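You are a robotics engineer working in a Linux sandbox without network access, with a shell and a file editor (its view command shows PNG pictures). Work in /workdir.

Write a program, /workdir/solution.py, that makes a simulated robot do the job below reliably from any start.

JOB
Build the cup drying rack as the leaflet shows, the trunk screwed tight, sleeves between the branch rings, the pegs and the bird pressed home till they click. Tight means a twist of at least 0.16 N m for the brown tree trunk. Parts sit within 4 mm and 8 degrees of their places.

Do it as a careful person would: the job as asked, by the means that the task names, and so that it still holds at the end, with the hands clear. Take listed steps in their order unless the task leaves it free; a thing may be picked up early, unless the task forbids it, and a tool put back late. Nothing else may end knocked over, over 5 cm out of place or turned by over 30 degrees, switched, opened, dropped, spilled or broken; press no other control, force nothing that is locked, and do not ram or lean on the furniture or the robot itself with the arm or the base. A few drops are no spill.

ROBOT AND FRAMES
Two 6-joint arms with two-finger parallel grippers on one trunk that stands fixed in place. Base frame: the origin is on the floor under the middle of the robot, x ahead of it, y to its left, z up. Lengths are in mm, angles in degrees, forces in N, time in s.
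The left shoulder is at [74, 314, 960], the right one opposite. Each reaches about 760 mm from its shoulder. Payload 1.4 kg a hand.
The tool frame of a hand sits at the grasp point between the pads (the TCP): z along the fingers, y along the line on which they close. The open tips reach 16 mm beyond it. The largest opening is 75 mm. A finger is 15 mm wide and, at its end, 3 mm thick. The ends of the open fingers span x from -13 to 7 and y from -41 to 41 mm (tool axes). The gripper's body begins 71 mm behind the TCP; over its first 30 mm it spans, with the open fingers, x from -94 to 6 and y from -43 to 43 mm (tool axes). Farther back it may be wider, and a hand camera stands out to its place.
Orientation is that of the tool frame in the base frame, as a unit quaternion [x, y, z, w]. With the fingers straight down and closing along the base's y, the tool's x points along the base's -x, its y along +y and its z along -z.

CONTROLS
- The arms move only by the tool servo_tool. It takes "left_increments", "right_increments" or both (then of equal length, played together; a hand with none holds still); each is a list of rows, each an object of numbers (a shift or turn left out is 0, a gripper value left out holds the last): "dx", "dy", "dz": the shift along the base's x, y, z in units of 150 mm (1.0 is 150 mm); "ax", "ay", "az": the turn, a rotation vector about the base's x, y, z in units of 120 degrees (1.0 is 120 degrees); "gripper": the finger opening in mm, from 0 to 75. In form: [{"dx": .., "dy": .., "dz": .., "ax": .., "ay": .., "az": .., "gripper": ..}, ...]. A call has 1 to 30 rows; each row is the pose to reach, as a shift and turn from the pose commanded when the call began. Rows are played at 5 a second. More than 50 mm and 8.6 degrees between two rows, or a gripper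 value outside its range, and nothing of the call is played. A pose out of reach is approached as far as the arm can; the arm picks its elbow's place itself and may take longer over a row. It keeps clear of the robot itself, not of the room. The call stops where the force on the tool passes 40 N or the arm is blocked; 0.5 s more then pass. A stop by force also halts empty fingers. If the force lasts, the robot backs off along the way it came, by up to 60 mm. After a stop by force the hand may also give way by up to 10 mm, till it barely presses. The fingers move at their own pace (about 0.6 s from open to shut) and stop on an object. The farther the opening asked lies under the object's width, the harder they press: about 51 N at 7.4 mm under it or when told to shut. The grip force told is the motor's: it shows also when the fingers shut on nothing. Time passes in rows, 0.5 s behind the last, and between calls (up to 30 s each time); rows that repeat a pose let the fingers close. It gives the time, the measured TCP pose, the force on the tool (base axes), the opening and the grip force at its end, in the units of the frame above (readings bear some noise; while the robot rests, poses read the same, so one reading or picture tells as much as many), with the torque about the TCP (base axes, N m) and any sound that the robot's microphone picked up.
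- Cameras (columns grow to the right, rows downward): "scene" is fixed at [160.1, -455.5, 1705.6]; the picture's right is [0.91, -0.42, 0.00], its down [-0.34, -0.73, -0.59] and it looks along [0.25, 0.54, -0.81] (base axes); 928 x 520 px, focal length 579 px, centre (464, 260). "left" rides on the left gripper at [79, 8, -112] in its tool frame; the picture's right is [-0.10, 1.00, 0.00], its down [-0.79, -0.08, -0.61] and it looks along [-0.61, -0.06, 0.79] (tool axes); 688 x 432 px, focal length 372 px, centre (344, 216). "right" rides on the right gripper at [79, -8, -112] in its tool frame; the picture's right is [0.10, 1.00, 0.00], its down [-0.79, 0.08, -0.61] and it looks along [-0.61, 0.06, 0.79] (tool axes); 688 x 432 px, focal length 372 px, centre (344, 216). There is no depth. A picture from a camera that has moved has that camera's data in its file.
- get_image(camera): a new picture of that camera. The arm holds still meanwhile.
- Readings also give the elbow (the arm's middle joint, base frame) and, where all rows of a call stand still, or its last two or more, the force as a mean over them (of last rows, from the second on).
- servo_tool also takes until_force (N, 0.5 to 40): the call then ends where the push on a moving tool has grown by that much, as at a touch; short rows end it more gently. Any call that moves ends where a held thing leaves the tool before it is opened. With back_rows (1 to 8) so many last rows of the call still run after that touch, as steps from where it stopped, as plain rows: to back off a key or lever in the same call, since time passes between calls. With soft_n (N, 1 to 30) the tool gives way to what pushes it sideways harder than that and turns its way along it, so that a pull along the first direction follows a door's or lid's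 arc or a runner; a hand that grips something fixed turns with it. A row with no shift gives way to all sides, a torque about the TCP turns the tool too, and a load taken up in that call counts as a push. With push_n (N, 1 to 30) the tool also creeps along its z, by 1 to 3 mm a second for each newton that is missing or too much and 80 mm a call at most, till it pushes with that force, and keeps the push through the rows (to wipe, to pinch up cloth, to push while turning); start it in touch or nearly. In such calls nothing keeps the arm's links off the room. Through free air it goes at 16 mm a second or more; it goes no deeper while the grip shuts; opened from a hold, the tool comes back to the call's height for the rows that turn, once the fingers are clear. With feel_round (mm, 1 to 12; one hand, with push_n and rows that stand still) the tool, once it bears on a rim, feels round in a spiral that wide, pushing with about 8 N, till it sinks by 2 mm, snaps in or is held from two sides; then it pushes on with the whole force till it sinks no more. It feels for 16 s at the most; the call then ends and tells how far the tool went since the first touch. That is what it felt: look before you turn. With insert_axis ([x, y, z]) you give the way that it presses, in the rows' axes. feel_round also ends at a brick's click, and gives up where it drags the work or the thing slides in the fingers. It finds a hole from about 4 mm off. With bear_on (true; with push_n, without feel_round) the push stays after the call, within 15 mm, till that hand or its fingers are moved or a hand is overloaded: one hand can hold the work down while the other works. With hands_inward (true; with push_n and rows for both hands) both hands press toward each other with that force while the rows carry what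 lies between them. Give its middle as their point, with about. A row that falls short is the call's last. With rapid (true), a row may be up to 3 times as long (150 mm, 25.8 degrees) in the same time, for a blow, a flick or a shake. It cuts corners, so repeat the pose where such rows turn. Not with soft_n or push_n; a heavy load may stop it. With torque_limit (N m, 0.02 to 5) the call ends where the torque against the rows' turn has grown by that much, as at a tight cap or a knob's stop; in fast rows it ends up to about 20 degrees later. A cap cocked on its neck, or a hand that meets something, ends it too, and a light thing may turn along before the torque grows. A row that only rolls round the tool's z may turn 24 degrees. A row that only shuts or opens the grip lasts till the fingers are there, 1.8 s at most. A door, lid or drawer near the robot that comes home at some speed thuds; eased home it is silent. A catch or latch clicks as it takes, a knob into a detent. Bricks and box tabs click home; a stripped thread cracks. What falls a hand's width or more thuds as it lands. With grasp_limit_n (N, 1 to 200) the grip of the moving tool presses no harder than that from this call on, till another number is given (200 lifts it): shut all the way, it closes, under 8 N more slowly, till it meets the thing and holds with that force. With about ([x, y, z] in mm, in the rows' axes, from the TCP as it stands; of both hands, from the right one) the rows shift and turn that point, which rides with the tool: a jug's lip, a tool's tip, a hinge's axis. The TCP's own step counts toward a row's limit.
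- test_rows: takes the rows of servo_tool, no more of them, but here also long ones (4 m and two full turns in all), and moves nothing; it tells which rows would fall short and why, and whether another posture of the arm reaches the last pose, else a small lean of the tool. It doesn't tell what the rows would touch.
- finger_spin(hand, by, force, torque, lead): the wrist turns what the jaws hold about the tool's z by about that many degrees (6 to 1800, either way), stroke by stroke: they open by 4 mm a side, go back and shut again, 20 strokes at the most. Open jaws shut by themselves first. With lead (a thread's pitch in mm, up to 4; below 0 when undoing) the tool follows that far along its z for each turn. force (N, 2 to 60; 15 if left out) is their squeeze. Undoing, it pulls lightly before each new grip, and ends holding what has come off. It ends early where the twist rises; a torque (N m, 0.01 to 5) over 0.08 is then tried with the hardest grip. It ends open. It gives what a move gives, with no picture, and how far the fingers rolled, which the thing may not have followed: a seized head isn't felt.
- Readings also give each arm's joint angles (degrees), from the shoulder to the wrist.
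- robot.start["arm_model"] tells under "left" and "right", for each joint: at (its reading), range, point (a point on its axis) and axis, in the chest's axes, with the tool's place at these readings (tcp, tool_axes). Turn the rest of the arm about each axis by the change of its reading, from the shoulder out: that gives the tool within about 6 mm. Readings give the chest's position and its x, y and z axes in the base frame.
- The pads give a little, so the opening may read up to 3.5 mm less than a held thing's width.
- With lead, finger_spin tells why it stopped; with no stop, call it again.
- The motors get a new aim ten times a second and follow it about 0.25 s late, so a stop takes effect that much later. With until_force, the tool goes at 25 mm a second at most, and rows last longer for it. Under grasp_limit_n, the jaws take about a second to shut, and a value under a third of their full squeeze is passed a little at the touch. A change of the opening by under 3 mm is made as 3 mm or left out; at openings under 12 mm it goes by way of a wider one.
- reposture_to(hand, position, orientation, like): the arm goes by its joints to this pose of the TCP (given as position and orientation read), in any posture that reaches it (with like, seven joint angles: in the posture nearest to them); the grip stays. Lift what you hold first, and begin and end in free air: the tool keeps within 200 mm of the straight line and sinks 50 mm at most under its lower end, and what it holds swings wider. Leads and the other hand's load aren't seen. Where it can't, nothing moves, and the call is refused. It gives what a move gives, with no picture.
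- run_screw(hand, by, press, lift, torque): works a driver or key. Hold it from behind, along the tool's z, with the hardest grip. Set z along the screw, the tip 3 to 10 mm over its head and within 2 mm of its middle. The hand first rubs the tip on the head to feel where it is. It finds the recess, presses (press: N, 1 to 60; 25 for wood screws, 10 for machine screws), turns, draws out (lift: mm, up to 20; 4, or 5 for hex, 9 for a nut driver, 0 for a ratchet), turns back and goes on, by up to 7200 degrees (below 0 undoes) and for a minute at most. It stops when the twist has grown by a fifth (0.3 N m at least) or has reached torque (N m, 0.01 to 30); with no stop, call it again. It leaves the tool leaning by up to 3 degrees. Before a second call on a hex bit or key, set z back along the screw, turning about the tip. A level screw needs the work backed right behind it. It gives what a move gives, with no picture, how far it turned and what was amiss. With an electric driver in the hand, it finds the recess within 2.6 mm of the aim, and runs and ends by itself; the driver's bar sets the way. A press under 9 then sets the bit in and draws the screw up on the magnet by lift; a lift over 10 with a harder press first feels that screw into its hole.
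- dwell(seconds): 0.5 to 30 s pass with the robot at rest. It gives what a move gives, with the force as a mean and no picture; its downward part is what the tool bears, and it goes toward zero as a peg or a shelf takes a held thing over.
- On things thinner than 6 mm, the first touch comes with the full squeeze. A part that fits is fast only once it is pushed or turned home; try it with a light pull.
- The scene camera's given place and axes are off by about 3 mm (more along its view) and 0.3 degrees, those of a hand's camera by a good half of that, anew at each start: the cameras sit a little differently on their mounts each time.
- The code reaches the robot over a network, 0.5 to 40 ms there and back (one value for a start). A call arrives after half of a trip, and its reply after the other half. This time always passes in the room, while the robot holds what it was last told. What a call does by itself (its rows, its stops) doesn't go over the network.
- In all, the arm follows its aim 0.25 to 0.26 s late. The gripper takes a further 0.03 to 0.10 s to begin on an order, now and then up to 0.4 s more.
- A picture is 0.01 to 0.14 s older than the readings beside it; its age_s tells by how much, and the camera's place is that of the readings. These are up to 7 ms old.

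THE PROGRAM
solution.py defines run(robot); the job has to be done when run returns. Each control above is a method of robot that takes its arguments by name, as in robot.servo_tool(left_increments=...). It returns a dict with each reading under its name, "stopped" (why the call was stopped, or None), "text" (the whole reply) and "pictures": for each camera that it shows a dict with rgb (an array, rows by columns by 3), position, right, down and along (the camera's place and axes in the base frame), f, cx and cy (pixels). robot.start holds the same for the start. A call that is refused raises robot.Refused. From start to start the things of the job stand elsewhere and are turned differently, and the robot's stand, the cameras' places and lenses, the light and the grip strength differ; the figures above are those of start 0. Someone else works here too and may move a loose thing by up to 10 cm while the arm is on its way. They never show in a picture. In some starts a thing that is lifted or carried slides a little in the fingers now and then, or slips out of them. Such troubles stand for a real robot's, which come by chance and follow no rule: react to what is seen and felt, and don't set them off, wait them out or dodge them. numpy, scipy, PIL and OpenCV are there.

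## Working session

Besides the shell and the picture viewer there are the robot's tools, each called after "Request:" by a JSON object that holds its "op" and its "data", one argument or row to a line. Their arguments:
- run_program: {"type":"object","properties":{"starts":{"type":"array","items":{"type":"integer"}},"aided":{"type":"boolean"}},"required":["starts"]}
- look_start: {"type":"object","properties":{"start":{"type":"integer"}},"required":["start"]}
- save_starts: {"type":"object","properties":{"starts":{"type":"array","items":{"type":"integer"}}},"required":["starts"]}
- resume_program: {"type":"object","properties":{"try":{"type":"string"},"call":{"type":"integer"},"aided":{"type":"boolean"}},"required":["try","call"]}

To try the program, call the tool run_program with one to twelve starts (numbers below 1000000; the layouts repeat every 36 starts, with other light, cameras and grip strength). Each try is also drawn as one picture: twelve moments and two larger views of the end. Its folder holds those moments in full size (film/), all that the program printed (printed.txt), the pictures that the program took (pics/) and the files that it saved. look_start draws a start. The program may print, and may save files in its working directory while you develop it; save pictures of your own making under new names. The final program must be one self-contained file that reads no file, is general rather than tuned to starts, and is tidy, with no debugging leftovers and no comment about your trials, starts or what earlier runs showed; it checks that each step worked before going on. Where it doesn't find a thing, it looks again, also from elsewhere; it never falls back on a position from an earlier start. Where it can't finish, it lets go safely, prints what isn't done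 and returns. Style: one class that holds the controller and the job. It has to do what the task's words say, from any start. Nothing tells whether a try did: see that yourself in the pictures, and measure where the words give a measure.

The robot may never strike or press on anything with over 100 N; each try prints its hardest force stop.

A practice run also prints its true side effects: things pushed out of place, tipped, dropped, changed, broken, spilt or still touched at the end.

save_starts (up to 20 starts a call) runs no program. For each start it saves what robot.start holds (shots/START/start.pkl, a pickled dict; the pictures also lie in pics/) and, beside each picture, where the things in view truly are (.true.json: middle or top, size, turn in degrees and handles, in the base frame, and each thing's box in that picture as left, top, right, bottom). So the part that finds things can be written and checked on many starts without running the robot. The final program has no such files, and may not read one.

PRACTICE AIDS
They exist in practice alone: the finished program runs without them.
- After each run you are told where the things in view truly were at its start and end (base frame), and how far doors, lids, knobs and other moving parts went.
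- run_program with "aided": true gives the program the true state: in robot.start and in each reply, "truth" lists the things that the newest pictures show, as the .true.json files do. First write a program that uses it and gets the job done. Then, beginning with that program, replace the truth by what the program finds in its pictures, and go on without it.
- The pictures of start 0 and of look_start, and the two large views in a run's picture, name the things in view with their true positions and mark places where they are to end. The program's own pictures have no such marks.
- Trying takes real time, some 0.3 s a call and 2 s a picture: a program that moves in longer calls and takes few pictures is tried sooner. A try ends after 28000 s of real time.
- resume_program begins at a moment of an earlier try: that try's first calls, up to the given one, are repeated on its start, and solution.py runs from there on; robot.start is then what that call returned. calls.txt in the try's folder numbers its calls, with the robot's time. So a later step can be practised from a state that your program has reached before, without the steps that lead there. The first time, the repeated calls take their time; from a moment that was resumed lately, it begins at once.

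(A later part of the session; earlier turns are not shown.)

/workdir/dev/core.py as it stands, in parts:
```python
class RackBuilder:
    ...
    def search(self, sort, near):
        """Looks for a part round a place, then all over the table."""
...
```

```bash
cd /workdir; grep -n "note(" dev/core.py | cut -c1-220 | head -50
```

```text
31:        if news and reply is not self.robot.start: self.note("NEWS", news) #dbg
58:                self.note("STOP lead", (arm.aim - arm.read).round(1), self.reply[hand + "_ft_force"]) #dbg
94:        if free and miss > 7: self.note("  miss %.0f" % miss, (arm.read - path[-1]).round(1), arm.read.round()) #dbg
131:            self.note("  shoulder lift %.0f of %.0f" % (height - straight, height), joints.round(), self.joints(hand).round()) #dbg
240:        if count > plain: self.note("route", len(best), "lack %.0f gap %.0f" % (lack, gap), at_ends.round(), "tried", count) #dbg
309:        self.note("search base %.2f %d" % (best.share, best.count), to_vector(best.pose)); self.show(view, [(BASE, best.pose)]) #dbg
368:                    self.note("calib %.2f %d" % (found.share, found.count)) if found.share < .9 else 0 #dbg
399:        if len(sights) > 8: self.note("offsets", result.x[4:].round(1), "rms", result.fun[19:].reshape(-1, 6).std(0).round(1)) #dbg
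415:            self.note("tray", to_vector(self.trays[hand])[[0, 1, 5]]) #dbg
504:        self.note("gap", gaps.max()) #dbg
513:            self.note("base off", away, angle) #dbg
543:        self.note("haul", hand, steps, "of", len(way), "tilt %.0f" % (180 - lean_of(hold))) #dbg
562:                self.note("hauled, off by", to_vector(inv(way[steps - 1]) @ self.tool(hand) @ inv(hold)).round(1)) #dbg
645:        self.note("plan", sort.name, plan.part.pose[:3, 3].round(), "worth %.1f margin %.1f" % (plan.worth, plan.margin)) #dbg
650:            self.note("detour margin %.1f" % detour.margin, to_vector(detour.rest)[[0, 1, 5]].round()) #dbg
655:            self.note("plan worth %.1f margin %.1f" % (plan.worth, plan.margin)) #dbg
662:        self.note("take", sort.name, part.pose[:3, 3].round(), "tilt %.0f z %.0f" % (180 - lean_of(grasp), grasp[2, 3]), inverse(hand, part.pose @ grasp).round()) #dbg
666:        self.note("  seen %.2f/%d" % (found.share, found.count), to_vector(inv(part.pose) @ found.pose).round(1)); self.show(view, [(sort.standing, found.pose)]) #dbg
681:                self.note("  NEWS askew %.1f" % arm.width) #dbg
684:        self.note("  grip %.1f" % arm.width, "off", to_vector(inv(part.pose @ grasp) @ tool).round(1), "moved", to_vector(inv(tool) @ self.tool(hand))[:3].round(1)) #dbg
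698:        self.note("  lifted", self.text2); self.show(self.view, self.items2) #dbg
715:        self.note("  set down", part.pose[:3, 3].round(1), rest[:3, 3].round(1)) #dbg
783:        pose = inv(self.base) @ view.tool @ self.held.grasp; self.note("    at", pose[:3, 3].round(1), "lean %.1f" % lean_of(pose), self.text2, self.text); self.show(view, self.items + self.items2) #dbg
817:                self.note("      lined up in", count, miss.round(1), "from %.1f" % moved, self.trace) #dbg
831:        self.note("  enter margin %.1f" % self.rate_seat(step, spins @ inv(self.held.grasp))[0][worth.argmax()], inverse(hand, tool).round()) #dbg
871:        self.note("      dropped", (inv(self.base) @ self.tool(hand) @ self.held.grasp)[:3, 3].round(1)) #dbg
926:            self.note("  IN" if caught else "  MISS", sort.name, "attempt", aside, self.trace) #dbg
951:            self.note("    lowered to", (inv(self.base) @ self.tool(hand) @ grasp)[:3, 3].round(1), "want", levels[max(0, np.argmin(np.append(clear, False)) - 1)], self.reply[hand + "_ft_force"]) #dbg
974:            self.note("  freed %.2f/%d lean %.1f" % (found.share, found.count, lean_of(inv(self.base) @ found.pose))) #dbg
997:        self.note("  CHECK", sort.name, "%.2f/%d" % (best.share, best.count), (pose[:3, 3] - (*place, seat)).round(1), "lean %.1f yaw %.1f" % (lean_of(pose), wrap(yaw_of(pose), sort.period)), "click", self.clicked, s
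1037:        self.note("screw", tilt[row, 0], yaw[row, first], worst[row, first]) #dbg
1054:        self.note("  trunk %.2f" % found.share, pose[:3, 3].round(1), "yaw %.1f" % yaw_of(self.base), self.text); self.show(view, self.items + [(TRUNK.shape, found.pose)]) if pose[2, 3] < 3 else 0 #dbg
1091:                    self.note("    twist %.2f w %.1f" % (twist, self.arms[hand].width), "idle %.2f" % idle, self.reply[hand + "_ft_force"]) #dbg
1136:                self.note("TROUBLE", trouble); self.checkpoint("trouble") #dbg
1137:                if not isinstance(trouble, RuntimeError): self.note("ODD", traceback.format_exc()[-700:]) #dbg
1166:        self.note("FOUND", len(self.loose), [(p.kind.name[:3], *p.pose[:2, 3].round().astype(int).tolist(), round(float(p.worth), 2)) for p in self.loose]); self.checkpoint("surveyed") #dbg
1206:            self.note("GAVE UP", len(self.seated), trouble) #dbg
```

```bash
cd /workdir; grep -H -i -E "slid" runs/0[5-7]*/log.txt | cut -c1-170 | tail -70; grep -l -i slid runs/0[5-7]*/log.txt | wc -l; ls runs/0[5-7]*/log.txt | wc -l
```

```text
runs/058_start1046/log.txt: 256   lifted held 0.88/51 w1.00 SLID by [ 6.1 -0.2 -4.3 -0.1 -4.6  0. ]
runs/059_start1500/log.txt: 623   lifted held 0.22/15 w0.92 SLID by [-3.1  1.3 -1.2  0.3  1.4  0.7]
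runs/059_start1501/log.txt: 425     at [-31.6  -4.4  26.2] lean 1.3 held 0.78/144 w0.90 SLID by [-0.7 -0.4 -5.9 -0.5  0.6 -0.3] base 0.95/169 by [ 0.4 -1.   1.7 -0.5 -0.1
runs/059_start1501/log.txt: 490     at [-82.8  38.3  23.1] lean 1.0 held 0.75/139 w0.93 SLID by [-1.3 -0.8 -4.4 -0.1  0.9  0.3] base 0.99/134 by [-3.3  0.8  0.6 -0.2  0.3
runs/059_start1501/log.txt: 549     at [ 16.2 -52.   27.2] lean 4.2 held 0.65/87 w0.95 SLID by [ 1.7  0.6 -4.4  1.2 -4.   2.1] base 0.98/65 by [ 1.3  3.8 -0.4 -0.3 -0.1 -
runs/059_start1502/log.txt: 678   lifted held 0.12/21 w0.93 SLID by [ 4.4  0.5  1.8  0.5 -1.3 -0.6]
runs/059_start1504/log.txt:  85     at [20.  37.1  5.7] lean 5.4 held 0.80/101 w0.92 SLID by [10.3  2.4  0.1  1.6 -7.  -0.9] base 1.00/184 by [-1.   0.4 -1.4 -0.1  0.2  0
runs/059_start1505/log.txt: 649   lifted held 0.55/120 w0.94 SLID by [ 1.4  0.9  1.9 -1.3  2.8  1. ]
runs/059_start1508/log.txt: 708   lifted held 0.15/32 w0.82 SLID by [ 0.3  1.7  1.1 11.5  0.6  0.2]
runs/059_start1508/log.txt: 773   lifted held 0.62/96 w0.95 SLID by [ 1.8  0.2  1.9 -2.2  3.4  2.8]
runs/059_start1510/log.txt: 706   lifted held 0.13/22 w0.93 SLID by [ 0.  -3.3  2.1 16.7 -0.2  1.7]
runs/059_start1511/log.txt: 627   lifted held 0.19/50 w0.92 SLID by [ 4.6  1.7  0.4  1.1  1.3 -3.9]
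runs/059_start1511/log.txt: 694   lifted held 0.24/53 w0.97 SLID by [ 1.5 -1.9  1.6  6.7  1.7 -0.7]
runs/059_start1511/log.txt: 746   lifted held 0.19/30 w0.92 SLID by [ 7.8  1.8  1.8  0.3 -5.3 -0. ]
runs/061_start1512/log.txt:  74   lifted held 0.82/102 w0.99 SLID by [  3.6  -0.1 -10.6  -0.1  -3.6   0.1]
runs/061_start1512/log.txt: 743   lifted held 0.10/25 w0.81 SLID by [ 0.2 -2.6  2.6 12.6 -1.9 -1.5]
runs/061_start1512/log.txt: 799   lifted held 0.78/122 w0.95 SLID by [0.1 0.6 1.1 4.4 0.5 0.6]
runs/061_start1515/log.txt: 393   lifted held 0.71/77 w0.98 SLID by [-3.4  0.4 -3.9 -0.5  1.8  0.5]
runs/061_start1515/log.txt: 695   lifted held 0.08/19 w0.86 SLID by [ 1.   2.6  2.3 17.6 -0.8 -0.8]
runs/061_start1515/log.txt: 796     at [ 14.5  26.7 197.2] lean 0.7 held 0.68/34 w0.98 SLID by [ 0.7  2.6  0.2 -0.4 -0.8 22.7] base 0.00/0 tru 0.00/0 gre 0.00/0 sle 0.00/
runs/061_start1519/log.txt: 589   lifted held 0.31/79 w0.94 SLID by [-1.   0.5  1.4  8.9  1.8  2. ]
runs/061_start1519/log.txt: 653   lifted held 0.18/40 w0.96 SLID by [-1.   1.3  1.6 11.1  0.9  1.3]
runs/061_start1519/log.txt: 713   lifted held 0.83/129 w0.95 SLID by [ 3.8 -0.9 -0.3  0.3  1.3  3.4]
runs/061_start1520/log.txt: 590   lifted held 0.52/132 w0.94 SLID by [ 0.4 -0.1 -0.1 -1.8  5.5  2.2]
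runs/061_start1520/log.txt: 657   lifted held 0.08/19 w0.72 SLID by [-0.4  1.2  3.3 18.4  2.4  2.4]
runs/061_start1520/log.txt: 709   lifted held 0.76/122 w0.96 SLID by [ 0.1 -5.1  0.5  0.2  0.3  0.1]
runs/061_start1521/log.txt: 675   lifted held 0.09/21 w0.86 SLID by [-0.7 -0.1  1.5  1.7 14.9 -2.2]
runs/061_start1521/log.txt: 746   lifted held 0.59/91 w0.95 SLID by [-0.4  0.6  2.   6.6  0.9 -0.2]
runs/061_start1521/log.txt: 775   lifted held 0.76/52 w0.88 SLID by [ 0.3  0.3  1.   0.7  6.3 20.6]
runs/066_start1524/log.txt: 771   lifted held 0.76/117 w0.92 SLID by [4.5 0.8 0.4 0.1 0.6 7.6]
runs/066_start1525/log.txt: 365   lifted held 0.81/86 w0.94 SLID by [-2.4 -0.4  1.1 -0.3  7.5 -1.7]
runs/066_start1525/log.txt: 748   lifted held 0.21/47 w0.93 SLID by [-0.5 -1.3  2.2  8.3  2.5  2.4]
runs/066_start1525/log.txt: 806   lifted held 0.08/12 w0.94 SLID by [-0.5 -3.2  2.8  3.6  1.5 -2.5]
runs/066_start1527/log.txt:  75   lifted held 0.88/114 w0.99 SLID by [ 0.9 -0.8 -2.2 -0.1 -1.8  0.7]
runs/066_start1527/log.txt: 659   lifted held 0.40/106 w0.81 SLID by [-1.7 -0.6  1.7 -1.8  6.1  1.3]
runs/066_start1529/log.txt: 527   lifted held 0.80/90 w0.99 SLID by [-2.7 -1.8 -2.8 -0.7  0.3  0.4]
runs/066_start1535/log.txt:  72     at [12.9 35.8  8.1] lean 1.5 held 0.78/108 w0.90 SLID by [ 3.5 -1.8  1.9 -1.  -3.3 -0.7] base 1.00/209 by [-0.2  0.4 -2.   0.1  0.2 -0
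runs/068_start1539/log.txt: 619   lifted held 0.21/54 w0.93 SLID by [ 0.2  1.1  1.5 -0.3  6.1  0.6]
runs/068_start1544/log.txt: 772   lifted held 0.79/123 w0.92 SLID by [ 1.1 -1.2  0.4  0.2  2.3  1.2]
runs/068_start1545/log.txt: 735   lifted held 0.80/121 w0.92 SLID by [ 0.  -1.   1.5  3.7  0.2  0.7]
runs/072_start1548/log.txt: 769   lifted held 0.74/46 w0.97 SLID by [ 3.7  1.8  0.2 -0.4 -0.6 14.2]
runs/072_start1549/log.txt: 288   lifted held 0.86/50 w0.98 SLID by [ 6.3  1.1 -5.   0.1 -3.3 -0.5]
runs/072_start1549/log.txt: 290     at [ 60.5 101.8  31.7] lean 2.4 held 0.80/45 w0.93 SLID by [-4.5  0.5  4.4 -0.1  2.5  0.1] base 0.98/213 by [-4.7  2.8 -2.5  0.4 -0.1 
runs/072_start1551/log.txt: 378   lifted held 0.75/83 w0.99 SLID by [-2.2  0.4 -2.5  0.1 -0.3 -0.3]
runs/072_start1551/log.txt: 749   lifted held 0.77/114 w0.91 SLID by [-0.6  0.9  0.5  4.6  0.7  1.7]
runs/072_start1552/log.txt:  56   lifted held 0.81/106 w0.96 SLID by [ 2.7  0.2 -6.6 -0.8 -2.7 -0.6]
runs/072_start1552/log.txt: 695   lifted held 0.14/24 w0.94 SLID by [ 1.5 -3.3  1.4  3.3  0.9  1.2]
runs/072_start1553/log.txt: 675   lifted held 0.16/35 w0.97 SLID by [ 0.7  1.7  2.2 12.4 -0.3 -2.1]
runs/072_start1553/log.txt: 732   lifted held 0.45/70 w0.97 SLID by [ 0.6  0.1  3.2  5.7 -0.3 -0.3]
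runs/072_start1556/log.txt: 538     at [-85.3  -1.8 -14.2] lean 1.2 held 0.82/77 w0.93 SLID by [-0.7 -2.6 -3.3 -0.2  0.5 -0. ] base 0.96/100 by [ 0.3  1.3 -0.8 -0.1 -0.2 
runs/072_start1556/log.txt: 748   lifted held 0.31/49 w0.97 SLID by [ 1.5 -0.5  1.5 -1.5  5.7  2.7]
runs/072_start1557/log.txt: 701     at [ 16.7  36.8 183. ] lean 9.7 held 0.43/101 w0.82 SLID by [-0.2 -0.2  0.  -6.9  7.4  5.4] base 0.00/0 tru 1.00/85 gre 0.98/108 sle 0
runs/072_start1606/log.txt: 104     at [15.4 35.  23.7] lean 1.5 held 0.80/101 w0.91 SLID by [ 2.9  0.8  3.6  0.4 -0.7 -1.5] base 1.00/169 by [ 0.4 -0.9  0.1 -0.   0.1 -0
runs/072_start1606/log.txt: 154     at [13.7 36.1  3.1] lean 1.9 held 0.80/102 w0.91 SLID by [ 3.4 -0.5 -0.9 -0.7 -0.2 -1.9] base 1.00/203 by [-1.2 -0.2 -3.   0.2  0.1 -0
runs/072_start1606/log.txt: 746   lifted held 0.06/17 w0.86 SLID by [-1.7  0.4 -3.3  0.1 -0.2  0.1]
runs/072_start1606/log.txt: 866   lifted held 0.25/46 w0.92 SLID by [ 0.4  2.8 -2.6  0.5 -0.4 -0. ]
runs/072_start1606/log.txt: 897   lifted held 0.79/42 w0.95 SLID by [ 1.4  1.6 -0.4 -0.2 -1.7 20.2]
runs/073_start1554/log.txt: 745   lifted held 0.53/110 w0.93 SLID by [-0.3 -3.5  0.2  2.7 -0.7  0.6]
runs/073_start1554/log.txt: 808   lifted held 0.17/26 w0.96 SLID by [ 4.  -0.3  1.5  0.2  0.2  3. ]
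runs/073_start1560/log.txt:  98   lifted held 0.75/95 w1.00 SLID by [ 14.    0.8  -6.3   0.4 -11.    1. ]
runs/073_start1561/log.txt: 810   lifted held 0.83/161 w0.97 SLID by [ 0.3 -4.8  0.   0.1  0.4  6.7]
runs/073_start1563/log.txt: 797   lifted held 0.15/23 w0.98 SLID by [ 3.8 -0.2  5.3  0.2 -1.8  1.7]
runs/073_start1564/log.txt: 740   lifted held 0.22/36 w0.92 SLID by [ 0.8 -0.4  3.1 -0.1  7.7 -0.5]
runs/073_start1567/log.txt:  69   lifted held 0.87/110 w1.00 SLID by [ 1.8  0.1 -2.7  0.2 -4.   0.6]
runs/073_start1568/log.txt: 642   lifted held 0.54/119 w0.93 SLID by [ 1.8 -1.6  0.5  3.8 -2.1  1.3]
runs/073_start1571/log.txt: 527     at [-112.5   -5.   -14.6] lean 2.8 held 0.76/74 w0.97 SLID by [-1.6 -7.6 -8.  -3.4  0.7 -0.4] base 1.00/65 by [-0.1  1.  -1.3  0.1 -0.
runs/074_start1563/log.txt: 760   lifted held 0.38/59 w0.94 SLID by [ 1.1  0.1  1.2  3.2  7.2 -0.9]
runs/075_start1566/log.txt:  71   lifted held 0.78/120 w0.97 SLID by [ 1.5 -0.7  1.2 -3.4  2.5  0.2]
runs/075_start1566/log.txt: 132   lifted held 0.67/104 w0.93 SLID by [-0.2 -2.2  1.8  2.5  0.1 -3.4]
runs/075_start1566/log.txt: 171   lifted held 0.73/115 w0.95 SLID by [-0.5 -0.8  1.   4.4  2.4 -1.6]
56
123
```

```bash
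cd /workdir; python3 - <<'E'
import glob,re,collections
import numpy as np
for f in sorted(glob.glob('runs/0[4-7][0-9]_*/log.txt')):
    cur=None; grip=''
    for l in open(f):
        m=re.search(r'take (.+?) \[.*tilt (-?\d+)',l)
        if m: cur=(m.group(1),int(m.group(2))); continue
        if ' grip ' in l: grip=l.strip()[:70]
        m=re.search(r'(lifted|at \[).*held (\S+) (\S+) (SLID )?by \[(.*?)\]',l)
        if m and cur:
            v=np.array(m.group(5).split(),float)
            if np.hypot(v[3],v[4])>(4 if cur[0]=='sleeve' else 10): print(f[5:-8],cur,m.group(1),m.group(2),m.group(3),v,grip)
E
```

```text
041_start38 ('sleeve', 15) lifted 0.72/50 w0.93 [ 0.1  0.2  0.7 -0.9 -4.4  0.3] 661   grip 20.4 off [ 0.5  1.7 -0.3 -0.1 -0.2 -0. ] moved [ 0.6 -0.3  
041_start39 ('sleeve', 30) at [ 0.69/48 w0.87 [ 3.2  0.7 -0.4  1.3 -7.7  0.4] 606   grip 20.5 off [ 2.  -0.1  1.   0.1  0.3  0. ] moved [0.2 0.  0.1
041_start45 ('sleeve', 35) at [ 0.62/46 w0.92 [ 7.3  3.  -3.6  1.2 -4.   0.4] 541   grip 20.6 off [ 2.6  0.6 -0.2 -0.1  0.6 -0.1] moved [-0.1 -0.2  
041_start50 ('sleeve', 35) at [ 0.62/46 w0.89 [ 3.3  1.  -1.4  1.1 -5.   0.4] 557   grip 20.5 off [ 1.3  0.5 -0.3  0.1  0.2 -0.1] moved [ 0.2 -1.1 -
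041_start50 ('sleeve', 35) at [ 0.48/35 w0.99 [ 8.8  2.8 -4.2  0.6 -5.1  0.5] 705   grip 20.5 off [ 2.6  0.5  0.3 -0.   0.5 -0. ] moved [-0.4  0.4  
041_start50 ('bird', 45) lifted 0.23/12 w0.59 [ 5.8  6.7  9.9  8.3 -7.  -0.5] 842   grip 20.9 off [-1.3 -1.5 -0.   0.3 -0.5 -0.5] moved [ 0.1 -0.2  
041_start52 ('sleeve', 15) lifted 0.81/61 w0.97 [-0.6  0.8  1.8 -4.1 -2.4  0.3] 655   grip 20.6 off [-0.8 -0.  -0.8 -0.  -0.2 -0.1] moved [0.6 0.  0.5
041_start57 ('orange ring', 30) lifted 0.10/22 w0.85 [-1.1 -0.9  3.1 -1.7 14.7  6.2] 716   grip 26.9 off [ 1.   0.5 -1.2  0.   0.1 -0.2] moved [-1.1  0.3  
041_start69 ('sleeve', 15) lifted 0.82/59 w0.99 [-0.4  0.8  1.5 -2.4 -4.5  0.2] 1179   grip 20.8 off [ 0.2  0.4 -0.5 -0.2  0.   0.1] moved [0.6 0.  0.
041_start69 ('sleeve', 15) lifted 0.83/62 w0.95 [-0.3  2.6  1.2 -5.2 -1.9 -0.1] 1235   grip 20.2 off [-0.6  1.2 -1.4 -0.1  0.1  0.2] moved [ 0.2 -0.2 
042_start39 ('sleeve', 30) at [ 0.72/49 w0.93 [ 2.2  0.5 -0.1  1.3 -5.8 -0.1] 716   grip 20.5 off [ 3.1  0.2  2.1 -0.1  0.1  0.1] moved [ 0. -0. -0.
042_start45 ('sleeve', 35) at [ 0.68/51 w0.89 [ 5.4  2.3 -2.6  2.  -3.6 -1.3] 582   grip 20.6 off [ 0.8  0.9 -0.2 -0.1  0.1  0. ] moved [0.2 0.  0.1
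042_start45 ('sleeve', 35) at [ 0.67/52 w0.88 [ 3.7 -0.4 -1.5  0.1 -4.5 -0.4] 703   grip 20.6 off [ 0.5  0.1 -1.   0.1  0.1 -0.3] moved [-1.3  0.7  
042_start50 ('sleeve', 35) at [ 0.69/51 w0.95 [ 7.3  0.4 -3.1  0.3 -4.7 -0.4] 700   grip 20.9 off [ 0.5  0.3 -0.  -0.1  0.1 -0.1] moved [-0.1  0.1  
042_start52 ('sleeve', 15) lifted 0.80/57 w0.96 [-1.1  0.1  2.5 -1.7 -4.6  0.3] 731   grip 20.2 off [ 0.6  0.6 -0.1  0.2  0.3 -0.2] moved [ 1.3 -0.2  
042_start52 ('sleeve', 15) lifted 0.76/56 w0.91 [-0.5  0.6  1.5 -4.2 -2.4  0.1] 791   grip 20.6 off [-0.1  0.5 -0.  -0.   0.   0.2] moved [-0.3 -0.6  
042_start68 ('sleeve', 35) at [ 0.74/63 w0.95 [ 3.4  2.1 -1.   3.4 -5.2 -0. ] 653   grip 20.8 off [-4.5 -1.2  1.   0.2 -0.8 -0.3] moved [-0.1  0.2  
042_start69 ('sleeve', 15) lifted 0.76/56 w0.93 [-0.1  0.4  0.7 -2.5 -4.9 -0.5] 648   grip 20.8 off [-0.6 -0.2  0.2  0.2  0.2 -0.3] moved [0.2 0.2 0.2
042_start69 ('sleeve', 15) lifted 0.78/57 w0.93 [-0.2  1.9  0.9 -4.9 -2.2  0.1] 710   grip 20.2 off [ 0.1 -1.1  0.3  0.3  0.1  0.3] moved [0.1 0.4 0.1
042_start70 ('sleeve', 15) lifted 0.74/48 w0.95 [ 0.5  0.4  0.5 -1.  -5.   0. ] 644   grip 20.5 off [ 2.8 -0.1  1.6  0.   0.3 -0.1] moved [-0.   0.2  
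042_start70 ('sleeve', 15) lifted 0.79/58 w0.95 [ 0.3  0.4  0.9 -4.9 -2.9 -0. ] 705   grip 20.8 off [ 0.4  0.1 -0.4  0.1  0.3 -0. ] moved [0.  0.1 0.4
042_start70 ('bird', 15) lifted 0.69/38 w0.86 [ 3.2  0.6 -6.5 -7.5 11.4 20.2] 762   grip 21.1 off [ 1.1 -2.5  0.6  0.7  0.1 -0.2] moved [-0.3  2.2 -
046_start72 ('orange ring', 25) lifted 0.15/33 w0.96 [ 0.3 -0.9  2.8 10.  -1.7  0.5] 792   grip 27.0 off [-1.2  0.4 -0.6 -0.4 -0.3  0.1] moved [-0.  -0.1  
046_start73 ('orange ring', 15) lifted 0.16/34 w0.92 [ 0.1 -1.7  3.3  0.6 12.6 -0.2] 717   grip 26.8 off [-0.6  0.  -0.4 -0.2  0.   0.2] moved [-0.8  0.   
046_start77 ('sleeve', 25) at [ 0.67/50 w0.84 [ 0.8  0.1  0.   2.5 -5.8  0.2] 604   grip 20.7 off [ 0.2  0.4  0.6 -0.1  0.1  0. ] moved [0.5 0.4 0.2
047_start103 ('pink ring', 30) lifted 0.23/37 w0.94 [-1.4  0.3  3.1  0.4 11.7 -0.5] 730   grip 26.7 off [-1.1 -0.8  0.  -0.  -0.2  0.2] moved [-0.5  0.1  
047_start95 ('orange ring', 20) lifted 0.26/57 w0.94 [-0.4  1.5  0.7  2.2 10.6 -1. ] 641   grip 27.0 off [-0.3  0.6 -1.2 -0.1  0.1 -0.1] moved [-0.2 -0.5  
053_start221 ('green ring', 25) lifted 0.02/5 w0.82 [ 0.1  0.8  3.1 13.8 -0.7  0.4] 575   grip 26.9 off [-1.4 -0.2 -0.4  0.1 -0.2  0. ] moved [-0.4 -0.1  
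053_start222 ('orange ring', 25) lifted 0.27/60 w0.98 [-1.6  1.6 -0.7  1.4 12.1  2.8] 628   grip 27.0 off [-0.3 -0.5 -0.8  0.2 -0.3  0.1] moved [0.  0.1 0.3
053_start228 ('orange ring', 30) lifted 0.17/38 w0.96 [-0.4 -0.1  2.2 -1.8  9.9  3.7] 666   grip 27.0 off [-0.8 -1.3 -0.2  0.  -0.1  0.2] moved [-0.1  1.8  
057_start1019 ('sleeve', 35) at [ 0.54/38 w0.76 [-1.3 -0.4 -3.1  1.4 20.3 -0.2] 750   grip 20.9 off [ 2.6  0.2  1.4  0.   0.  -0.1] moved [-0.   0.1  
057_start1020 ('trunk', 30) lifted 0.81/103 w0.99 [ 12.5  -1.6  -4.7  -0.9 -10.2   1.8] 114   grip 10.5 off [-0.9 -0.2 -0.9  0.2 -0.3 -0.2] moved [ 0.2 -0.   
057_start1029 ('sleeve', 35) at [ 0.55/36 w0.79 [ 0.7 -1.3 -3.7 -2.3 19.4  0.3] 707   grip 20.7 off [ 2.5 -0.   1.4 -0.2  0.3  0.1] moved [-0.  0.  0.
059_start1508 ('orange ring', 40) lifted 0.15/32 w0.82 [ 0.3  1.7  1.1 11.5  0.6  0.2] 705   grip 26.7 off [ 0.6  0.5  0.6  0.   0.2 -0.3] moved [-1.1 -0.5  
059_start1510 ('pink ring', 15) lifted 0.13/22 w0.93 [ 0.  -3.3  2.1 16.7 -0.2  1.7] 703   grip 26.6 off [-0.7 -0.1 -0.5 -0.2 -0.3  0. ] moved [-0.2  0.3  
061_start1512 ('orange ring', 35) lifted 0.10/25 w0.81 [ 0.2 -2.6  2.6 12.6 -1.9 -1.5] 740   grip 27.1 off [-2.3 -0.4  1.   0.1 -0.4  0.2] moved [-0.3 -0.4  
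061_start1515 ('orange ring', 35) lifted 0.08/19 w0.86 [ 1.   2.6  2.3 17.6 -0.8 -0.8] 692   grip 26.8 off [ 0.4 -0.5 -0.1 -0.   0.  -0. ] moved [-1.2  0.8  
061_start1519 ('orange ring', 25) lifted 0.18/40 w0.96 [-1.   1.3  1.6 11.1  0.9  1.3] 650   grip 27.0 off [ 0.9 -0.3 -0.2  0.1  0.1 -0.2] moved [-0.2  0.4  
061_start1520 ('orange ring', 30) lifted 0.08/19 w0.72 [-0.4  1.2  3.3 18.4  2.4  2.4] 654   grip 26.9 off [-1.2 -1.2 -0.2  0.1 -0.3  0.1] moved [-0.1 -0.   
061_start1521 ('orange ring', 35) lifted 0.09/21 w0.86 [-0.7 -0.1  1.5  1.7 14.9 -2.2] 672   grip 26.8 off [ 1.3  0.6  0.8 -0.2  0.2 -0. ] moved [-1.1  0.1  
072_start1553 ('orange ring', 25) lifted 0.16/35 w0.97 [ 0.7  1.7  2.2 12.4 -0.3 -2.1] 672   grip 26.8 off [ 0.5 -1.2 -1.1  0.2 -0.  -0. ] moved [-0.7  0.3  
072_start1557 ('orange ring', 35) at [ 0.43/101 w0.82 [-0.2 -0.2  0.  -6.9  7.4  5.4] 692   grip 27.9 off [ 0.3 -0.4  0.6  0.1 -0.1 -0. ] moved [-0.4  0.8  
073_start1560 ('trunk', 30) lifted 0.75/95 w1.00 [ 14.    0.8  -6.3   0.4 -11.    1. ] 95   grip 10.5 off [ 0.6 -0.2  1.5 -0.2  0.  -0. ] moved [0.  0.  0.1]
```

```bash
cd /workdir; sed -n 760,975p solution.py; cat dev/mk.sh; cat dev/ex.sh; cat dev/e40.py
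```

```text
    # ------------------------------------------------------------ moving

    def read(self, reply):
        """Keeps the joint angles and finger openings that a reply tells."""
        self.reply = reply
        for hand, arm in self.arms.items():
            arm.read, arm.width = measured(hand, reply), reply[hand + "_width"]

    def joints(self, hand):
        """The joint angles as they truly are, by the calibration."""
        return self.arms[hand].read + self.arms[hand].offset

    def tool(self, hand):
        return forward(hand, self.joints(hand))

    def holds(self, hand):
        return self.held is not None and self.held.hand == hand

    def send(self, hand, aims, grip=None, pressing=False):
        """Plays aims for the joints as rows; a stop is a fault unless the hand is meant to press."""
        arm, fingers = self.arms[hand], {} if grip is None else {"gripper": float(grip)}
        aims = np.vstack([arm.aim, within_limits(aims)])
        aims = np.vstack([stepped(hand, first, last, 42, 7.5) for first, last in zip(aims, aims[1:])])
        for k in range(0, len(aims), 30):
            start, poses = forward(hand, arm.aim), forward(hand, aims[k:k + 30])
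            steps = np.hstack([(poses[:, :3, 3] - start[:3, 3]) / 150, to_vector(poses @ inv(start))[:, 3:] / 120])
            rows = [dict(zip(("dx", "dy", "dz", "ax", "ay", "az"), row), **fingers) for row in steps.round(8).tolist()]
            self.read(self.robot.servo_tool(**{hand + "_increments": rows}))
            arm.aim = inverse(hand, poses[-1])
            for sound in re.findall(r"\b(snap|click|pop)\b", self.reply["text"]):
                self.clicked = sound != "pop"
            stopped = self.reply["stopped"]
            if stopped or "out of reach" in self.reply["text"]:
                arm.aim, arm.synced[:] = arm.read.copy(), False
                if not stopped:
                    self.steady(hand)
                if pressing or not stopped and np.ptp(aims, axis=0).max() < 0.01:
                    return
                raise RuntimeError(f"the {hand} arm stopped short ({stopped or 'out of reach'})")

    def steady(self, hand):
        """Makes the pose in which an arm stands its aim, where the two have come apart."""
        arm = self.arms[hand]
        pose = forward(hand, within_limits(arm.read))
        self.read(self.robot.reposture_to(hand=hand, position=pose[:3, 3].tolist(),
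                                          orientation=Rotation.from_matrix(pose[:3, :3]).as_quat().tolist(),
                                          like=self.reply[hand + "_joint angles"]))
        arm.aim, arm.synced[:] = inverse(hand, pose), False

    def follow(self, hand, path, pace=25.0, grip=None, free=True, anew=True):
        """Leads the joints along a path; each aim runs ahead of its joint by the lag that friction causes.

        pace is the longest step in mm. A move through free air must arrive, if need be with its end played anew;
        from it the lags are learnt.
        """
        arm = self.arms[hand]
        path = np.vstack([arm.read, np.atleast_2d(path) - arm.offset])
        if joint_room(path[1:]).min() < -5:
            raise RuntimeError(f"a pose is out of the {hand} arm's reach")
        aims, way, anchor, before = [], np.zeros(6), arm.read, arm.read
        slack = np.clip(arm.aim - arm.read, -arm.lag, arm.lag) * 0.6
        for first, last in zip(path, path[1:]):
            moving = np.abs(last - anchor) > 0.06
            way, anchor = np.where(moving, np.sign(last - anchor), way), np.where(moving, last, anchor)
            slack = np.where(way != 0, way * arm.lag, slack)
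            aims += list(stepped(hand, first, last, pace, min(6.5, pace / 3)) + slack)
        self.send(hand, aims + aims[-1:] * 2, grip)
        miss = norm((forward(hand, within_limits(path[-1])) - forward(hand, arm.read))[:3, 3])
        if free and miss > 15:
            self.steady(hand)
            if miss > 40 or not anew:
                raise RuntimeError(f"the {hand} arm did not get where it was sent")
            self.follow(hand, path[-1] + arm.offset, min(pace, 10), anew=False)
        elif free and arm.read[2] > STRETCHED:
            moved = (np.abs(arm.read - before) > 0.4) & (way != 0)
            error = arm.read + way * arm.lag - arm.aim
            arm.lag -= 0.12 * np.clip(error * way, -1, 1) * (moved & arm.synced)
            arm.aim = arm.aim + error * moved * np.where(arm.synced, 0.25, 1.0)
            arm.synced |= moved

    def glide(self, hand, pose, pace=10.0, **options):
        """Moves the tool in a straight line."""
        now = self.tool(hand)
        count = 1 + int(norm(pose[:3, 3] - now[:3, 3]) / 20)
        self.follow(hand, inverse(hand, between(now, pose, np.arange(1, count + 1) / count)), pace, **options)

    def settle(self, hand, pose):
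        """Glides to a pose, and makes up for what friction leaves of the way."""
        self.glide(hand, pose, 5)
        for _ in range(2):
            if norm(pose[:3, 3] - self.tool(hand)[:3, 3]) > 1.8:
                self.send(hand, [self.arms[hand].aim + 0.8 * (inverse(hand, pose) - self.joints(hand))] * 3)

    def rise(self, hand, height, pace=10.0):
        """Moves the tool straight up; where the arm nears its full stretch or a limit, the shoulder lifts it on."""
        heights = np.linspace(0, height, 8)
        path = inverse(hand, shift(z=heights) @ self.tool(hand))
        cramped = (joint_room(path) < 2) | (path[:, 2] < min(STRETCHED, path[0, 2] - 4))
        straight = heights[max(0, np.argmax(np.append(cramped, True)) - 1)]
        if straight > 0:
            self.glide(hand, shift(z=straight) @ self.tool(hand), pace)
        if straight < height:
            joints = within_limits(self.joints(hand))
            self.follow(hand, joints + SHOULDER_ONLY * (height - straight) / jacobian(hand, joints)[2, 1], pace)

    def fingers(self, hand, width):
        """Opens or shuts the fingers with the arm at rest."""
        self.send(hand, [self.arms[hand].aim] * 4, width)

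    def press(self, hand, force, point, drag=0.0):
        """Pushes down with a point of the tool, and may drag it towards the camera's side."""
        arm, push = self.arms[hand], apply(turn(2, yaw_of(self.tool(hand))), (drag, 0, -force))
        aim = arm.read + yield_under(hand, self.joints(hand), point, push) + 1.5 * SHOULDER_ONLY
        self.send(hand, [*stepped(hand, arm.aim, aim, 14, 2.5, least=3), aim, aim], pressing=True)

    def ease(self, hand):
        """Takes the load off the arm."""
        arm = self.arms[hand]
        for _ in range(2):
            if np.any(np.abs(arm.aim - arm.read) > 0.6 * arm.lag):
                self.send(hand, stepped(hand, arm.aim, arm.read, 20, 3, least=3))

    # ------------------------------------------------------------ keeping clear

    def obstacles(self, but=None, rack=True):
        """Points on the trays' rims, the loose parts and, with rack, the seated ones; one part may be left out."""
        parts = [(part, part.pose) for part in self.loose]
        parts += [(part, self.base @ part.seat) for part in self.seated if rack]
        points = [apply(pose, part.kind.shape.points) for part, pose in parts if part is not but]
        points += [apply(tray, tray_rim(hand)) for hand, tray in self.trays.items()]
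        return np.vstack([np.empty((0, 3)), *points])

    def clearance(self, hand, poses, width, points):
        """Distance of the hand, at each of many poses, from points, the table, the robot's stand and the leaflet."""
        corners = apply(poses, np.vstack([box((-94, 8), (-43, 43), (-66, -101)), CAMERA_AT[hand]]))
        x, y, z = np.moveaxis(corners, -1, 0)
        stand = np.minimum(np.hypot(np.maximum(x - STAND_FRONT, 0), np.maximum(z - STAND_TOP, 0)),
                           np.hypot(x - ARM_FOOT[hand][0], y - ARM_FOOT[hand][1]) - 70)
        gaps = np.minimum(np.minimum(stand, self.far + 0.4 * (z - TABLE) - x), z - BASE_TOP)
        gaps = np.minimum(gaps[:, :-1].min(1), gaps[:, -1] - 22)
        for k, (pose, roll) in enumerate(zip(poses, inverse(hand, poses)[:, 5])):
            seen = apply(inv(pose), points)
            seen = seen[(np.abs(seen - (-12, 0, -130)) < (155, 125, 185)).all(1)]
            gaps[k] = min(gaps[k], hand_distance(hand, width, seen, roll).min(initial=40))
        return gaps

    def margin(self, hand, poses, width, points, lifts=(0.0,), up=0.0):
        """How safe each of many poses is, in mm of clearance; nearness to a joint's limit counts likewise."""
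        flat = poses.reshape(-1, 4, 4)
        margins = np.minimum(*(joint_room(inverse(hand, shift(z=z) @ flat)) for z in (0.0, up))) / 2.5
        for z in lifts:
            live = margins > 0
            if live.any():
                margins[live] = np.minimum(margins[live], self.clearance(hand, shift(z=z) @ flat[live], width, points))
        return margins.reshape(poses.shape[:-2])

    def travel(self, hand, pose, grip=None):
        """Goes to a pose by the way that keeps best clear of everything; the other arm makes room first."""
        if self.active != hand:
            self.park(OTHER[hand])
            self.active = hand
        width = min(self.arms[hand].width, grip or 75)
        self.follow(hand, self.route(hand, pose, width), 30.0, grip if width == grip else None)
        if grip and grip > width + 1:
            self.fingers(hand, grip)

    def park(self, hand):
        """Takes a hand up and out to its own side."""
        side = 1 if hand == "left" else -1
        pose = shift(300, side * 440, 1000) @ hand_down(side * 25, 5)
        if norm(self.tool(hand)[:3, 3] - pose[:3, 3]) > 20:
            self.follow(hand, self.route(hand, pose, self.arms[hand].width), 30.0)

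    def gaps_along(self, hand, poses, width, points):
        """How far the hand and its load stay from everything, the other arm included, at each of many poses."""
        load = np.array([[0.0, 0.0, 16.0]])
        if self.holds(hand):
            load = np.vstack([load, apply(self.held.grasp, self.held.kind.shape.points[::6])])
        carried = apply(poses, load)
        gaps = cKDTree(np.vstack([points, [0, 0, 0]])).query(carried, distance_upper_bound=40)[0]
        other = np.linspace(ARM_FOOT[OTHER[hand]][:2], self.tool(OTHER[hand])[:2, 3], 8)
        return np.min([np.minimum(gaps, carried[..., 2] - BASE_TOP).min(1),
                       norm(poses[:, None, :2, 3] - other, axis=-1).min(1) / 2 - 85,
                       self.clearance(hand, poses, (width, self.arms[hand].width), points)], axis=0)

    def route(self, hand, pose, width):
        """Joint angles to pass on the way to a pose: straight there, up and over, or else by a random detour."""
        ends = np.array([self.joints(hand), inverse(hand, pose)])
        ways, points, dice = [ends], self.obstacles()[::3], np.random.default_rng(0)
        for height, pull in zip((30, 60, 60, 110, 110, 170, 170, 230, 230), (0, 0, 60, 0, 70, 0, 90, 70, 150)):
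            vias = np.array([raised(hand, joints, height, pull) for joints in ends])
            ways += [np.vstack([ends[0], via, ends[1]]) for via in (vias, vias[0], vias[1])]
        plain = len(ways)
        for _ in range(150):
            lifted = [raised(hand, joints, dice.uniform(25, 70), 0) for joints in ends]
            middle = ends[0] + dice.uniform(0.2, 1) * (ends[1] - ends[0])
            middle += dice.normal((0, -8, -8, 0, 0, 0), (16, 12, 12, 20, 12, 12))
            vias = [via for via in (lifted[0], middle, lifted[1]) if joint_room(via) > 5]
            ways.append(np.vstack([ends[0], *vias, ends[1]]))
        at_ends = self.gaps_along(hand, forward(hand, ends), width, points)
        least, best, lack, gap = np.inf, None, np.inf, 0.0
        for count, way in enumerate(ways):
            if count >= plain and (lack < 0 or lack < 6 and count > 70):
                break
            joints = np.vstack([stepped(hand, first, last, 16, 5) for first, last in zip(way, way[1:])])
            if len(joints) >= least or joint_room(way[1:-1]).min(initial=9) < 5:
                continue
            gaps, steps = self.gaps_along(hand, forward(hand, joints), width, points), np.arange(len(joints))
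            wanted = np.minimum(14, np.minimum(at_ends[0] + 1.5 * steps, at_ends[1] + 1.5 * steps[::-1]) - 1)
            cost = len(joints) + (np.maximum(32 - gaps, 0) ** 3).sum() / 150 + 10 * (np.maximum(9 - gaps, 0) ** 2).sum()
            if cost < least:
                least, best, lack, gap = cost, way[1:], (wanted - gaps).max(), gaps[wanted > gaps].min(initial=40)
        if gap < 1.5 and lack > 2:
            raise RuntimeError(f"there is no clear way for the {hand} arm")
        return best
#!/bin/bash
# mk.sh [folder call [stop]]
cd /workdir; cat dev/geo.py dev/shapes.py dev/vis.py dev/kit.py dev/core.py dev/dbg.py dev/harness.py > solution.py
if [ -n "$2" ]; then echo "
def run(robot):
    B = restore(robot, '$1', $2); B.stop = ${3:-99}; guarded(B, B.build)" >> solution.py
else echo "
def run(robot):
    B = RackBuilder(Counted(robot)); B.stop = ${1:-99}; guarded(B, B.build)" >> solution.py; fi
python3 -c "exec(open('/workdir/solution.py').read())"
#!/bin/bash
# ex.sh file folder call : experiment on a restored state
cd /workdir; cat dev/geo.py dev/shapes.py dev/vis.py dev/kit.py dev/core.py dev/dbg.py dev/harness.py $1 > solution.py
echo "
def run(robot):
    B = restore(robot, '$2', $3); guarded(B, lambda: exp(B))" >> solution.py
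python3 -c "exec(open('/workdir/solution.py').read())"

def exp(B):
    for i,(dy,dz) in enumerate(((2.5,1.5),(-2.5,1.5),(2.5,2.5),(-2.5,2.5),(3.5,1),(-3.5,1),(0,3),(3,2),(-3,2),(2,0))):
        sort=(PINK,ORANGE)[i//2%2]
        try:
            part=[p for p in B.loose if p.kind is sort][0]
            ok=sort.fits[0,7]; g=sort.grasps[0,7][ok]
            g=g[B.rate_stand(sort,part.pose,g,part)[1].argmax()]
            B.note('TRY',dy,dz)
            rest=upright(part.pose)
            B.take(part,shift(z=dz)@g@shift(0,dy,0))
            B.set_down(rest)
        except RuntimeError as e:
            B.note('TROUBLE',e); B.back_off()
```

```bash
cd /workdir/dev; cp core.py core_076.py; cp kit.py kit_076.py; cat ed.py; grep -n -A18 "def set_down" core.py; grep -n -B2 -A22 "def put_in" core.py; sed -n 66,84p ../solution.py; grep -n -A40 "def land" core.py | head -50
```

```text
class Ed:
    def __init__(s,f): s.f='/workdir/dev/'+f; s.s=open(s.f).read()
    def rep(s,a,b,n=1):
        assert s.s.count(a)==n,(s.s.count(a),a); s.s=s.s.replace(a,b)
    def span(s,a,b,new):
        assert s.s.count(a)==1,(s.s.count(a),a)
        i=s.s.index(a); j=s.s.index(b,i+1) if b else len(s.s); s.s=s.s[:i]+new+s.s[j:]
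    def save(s): open(s.f,'w').write(s.s)
705:    def set_down(self, rest):
706-        """Stands the held part on a level place and lets go of it."""
707-        held, sort, hand = self.held, self.held.kind, self.held.hand
708-        grasps = turn(2, np.arange(0, 360, sort.period)) @ inv(held.grasp)
709-        pose = rest @ grasps[self.rate_stand(sort, rest, grasps)[1].argmax()]
710-        self.travel(hand, shift(z=25) @ pose)
711-        self.glide(hand, shift(z=8) @ pose)
712-        self.glide(hand, shift(z=-4) @ pose, 3, free=False)
713-        self.ease(hand)
714-        part = SimpleNamespace(kind=sort, pose=upright(self.tool(hand) @ held.grasp), worth=0.5)
715-        self.note("  set down", part.pose[:3, 3].round(1), rest[:3, 3].round(1)) #dbg
716-        part.pose[2, 3] = rest[2, 3]
717-        self.fingers(hand, sort.thick + sort.gap)
718-        self.held = None
719-        self.loose.append(part)
720-        if sort is not TRUNK:
721-            self.rise(hand, 35)
722-        return part
723-
1100-            self.rise(hand, 85)
1101-
1102:    def put_in(self, step):
1103-        """Puts a part in its place. One that is held from a failed try has most likely slid, and is taken anew."""
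1104-        sort = step[0]
1105-        if self.held and self.held.tried and not sort.planted:
1106-            self.set_down(self.better_place(self.held))
1107-        if self.held is None:
1108-            self.fetch(step)
1109-        self.clicked, self.held.tried = False, True
1110-        goal = self.approach(step)
1111-        try:
1112-            self.enter(step, goal)
1113-            self.push_home(step, goal)
1114-        except self.troubles:
1115-            if not (sort.snaps and self.clicked):
1116-                raise
1117-        self.let_go(step)
1118-        self.rise(sort.hand, 85 if sort is TRUNK else 32 if step[2] < TRUNK_TOP else 45)
1119-
1120-    def install(self, index):
1121-        """Does a step of the leaflet, or what is left of it."""
1122-        if len(self.seated) == index:
1123-            self.put_in(LEAFLET[index])
1124-        self.check_seat(LEAFLET[index])

def bearing(way):
    return np.degrees(np.arctan2(way[..., 1], way[..., 0]))


def lean_of(pose):
    return np.degrees(np.arccos(np.clip(pose[..., 2, 2], -1, 1)))


def upright(pose):
    """The pose with its lean taken out."""
    return shift(*pose[:3, 3]) @ turn(2, yaw_of(pose))


def hand_down(yaw, tilt=0.0):
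    """Fingers down, the camera behind them as seen along the yaw, the tips tilted ahead."""
    return turn(2, yaw) @ turn(1, 180.0 - np.asarray(tilt, float))


786:    def landing(self, goal):
787-        """Where the held part would come down if only the shoulder moved.
788-
789-        Gives the miss in x, y and yaw, the steps of the wrist that mend it, and the shoulder's step.
790-        """
791-        hand, grasp = self.held.hand, self.held.grasp
792-        pose, slopes = self.tool(hand) @ grasp, jacobian(hand, self.joints(hand), grasp[:3, 3])
793-        way = np.append(goal[:3, 3] - pose[:3, 3], to_vector(goal @ inv(pose))[5])
794-        steps = np.linalg.solve(slopes[[0, 1, 2, 5]][:, [1, 3, 4, 5]], way)
795-        miss = np.append(way[:2] - slopes[:2, 1] * way[2] / slopes[2, 1], way[3])
796-        return miss, np.append(np.zeros(3), steps[1:]), steps[0]
797-
798-    def nudge(self, hand, steps, use):
799-        """Turns some wrist joints a little. A joint sticks and has play, so it backs off and comes in from one side."""
800-        arm = self.arms[hand]
801-        target = arm.read + steps
802-        arm.rest = np.where(use, target + 0.3 * arm.fine, arm.rest)
803-        back, final = np.where(use, target - arm.lag - 1.0, arm.rest), np.where(use, target + arm.fine, arm.rest)
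804-        self.send(hand, [*stepped(hand, arm.aim, back, 40, 7), back, final, final])
805-        arm.fine += 0.3 * np.clip(target - arm.read, -1, 1) * use
806-        self.trace.append((np.where(use, arm.read - target, np.nan)[3:]).round(1).tolist()) #dbg
807-
808-    def line_up(self, goal, tolerance):
809-        """Nudges the wrist till the part would come down on the goal; gives how far it moved the part."""
810-        hand, moved = self.held.hand, None
811-        twist = {5: 6.0, 180: 0.7}.get(self.held.kind.period, 2.0)
812-        self.trace = [] #dbg
813-        for count in range(16):
814-            miss, steps, _ = self.landing(goal)
815-            moved = norm(miss[:2]) if moved is None else moved
816-            if norm(miss[:2]) < tolerance + 0.03 * count and abs(miss[2]) < twist or count == 15:
817-                self.note("      lined up in", count, miss.round(1), "from %.1f" % moved, self.trace) #dbg
818-                break
819-            slopes = jacobian(hand, self.joints(hand), self.held.grasp[:3, 3])
820-            effect = np.abs(steps) * np.hypot(norm(slopes[:2], axis=0) / tolerance, slopes[5] / twist)
821-            self.nudge(hand, steps, effect >= min(0.6, effect.max()))
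822-        return moved
823-
824-    def approach(self, step):
825-        """Brings the held part near its place; gives the pose on the base at which it is to enter."""
826-        sort, place, entry, _ = step
--
844:    def land(self, goal, aside):
845-        """Lines the held part up over a pose on the base, or aside of it, and lowers it with the shoulder alone."""
846-        hand, arm, slant, entry = self.held.hand, self.arms[self.held.hand], self.held.kind.slant, goal[2, 3]
847-        grasp = inv(self.held.grasp)
848-        offset = apply(turn(2, yaw_of(grasp)), (aside[0] - 0.2 * slant, aside[1], 0))
849-        goal = goal @ shift(*offset) @ slanted(grasp, slant)
850-        hover, near = 12.0 if entry == TRUNK_TOP else 8.0, False
851-        for _ in range(5):
```

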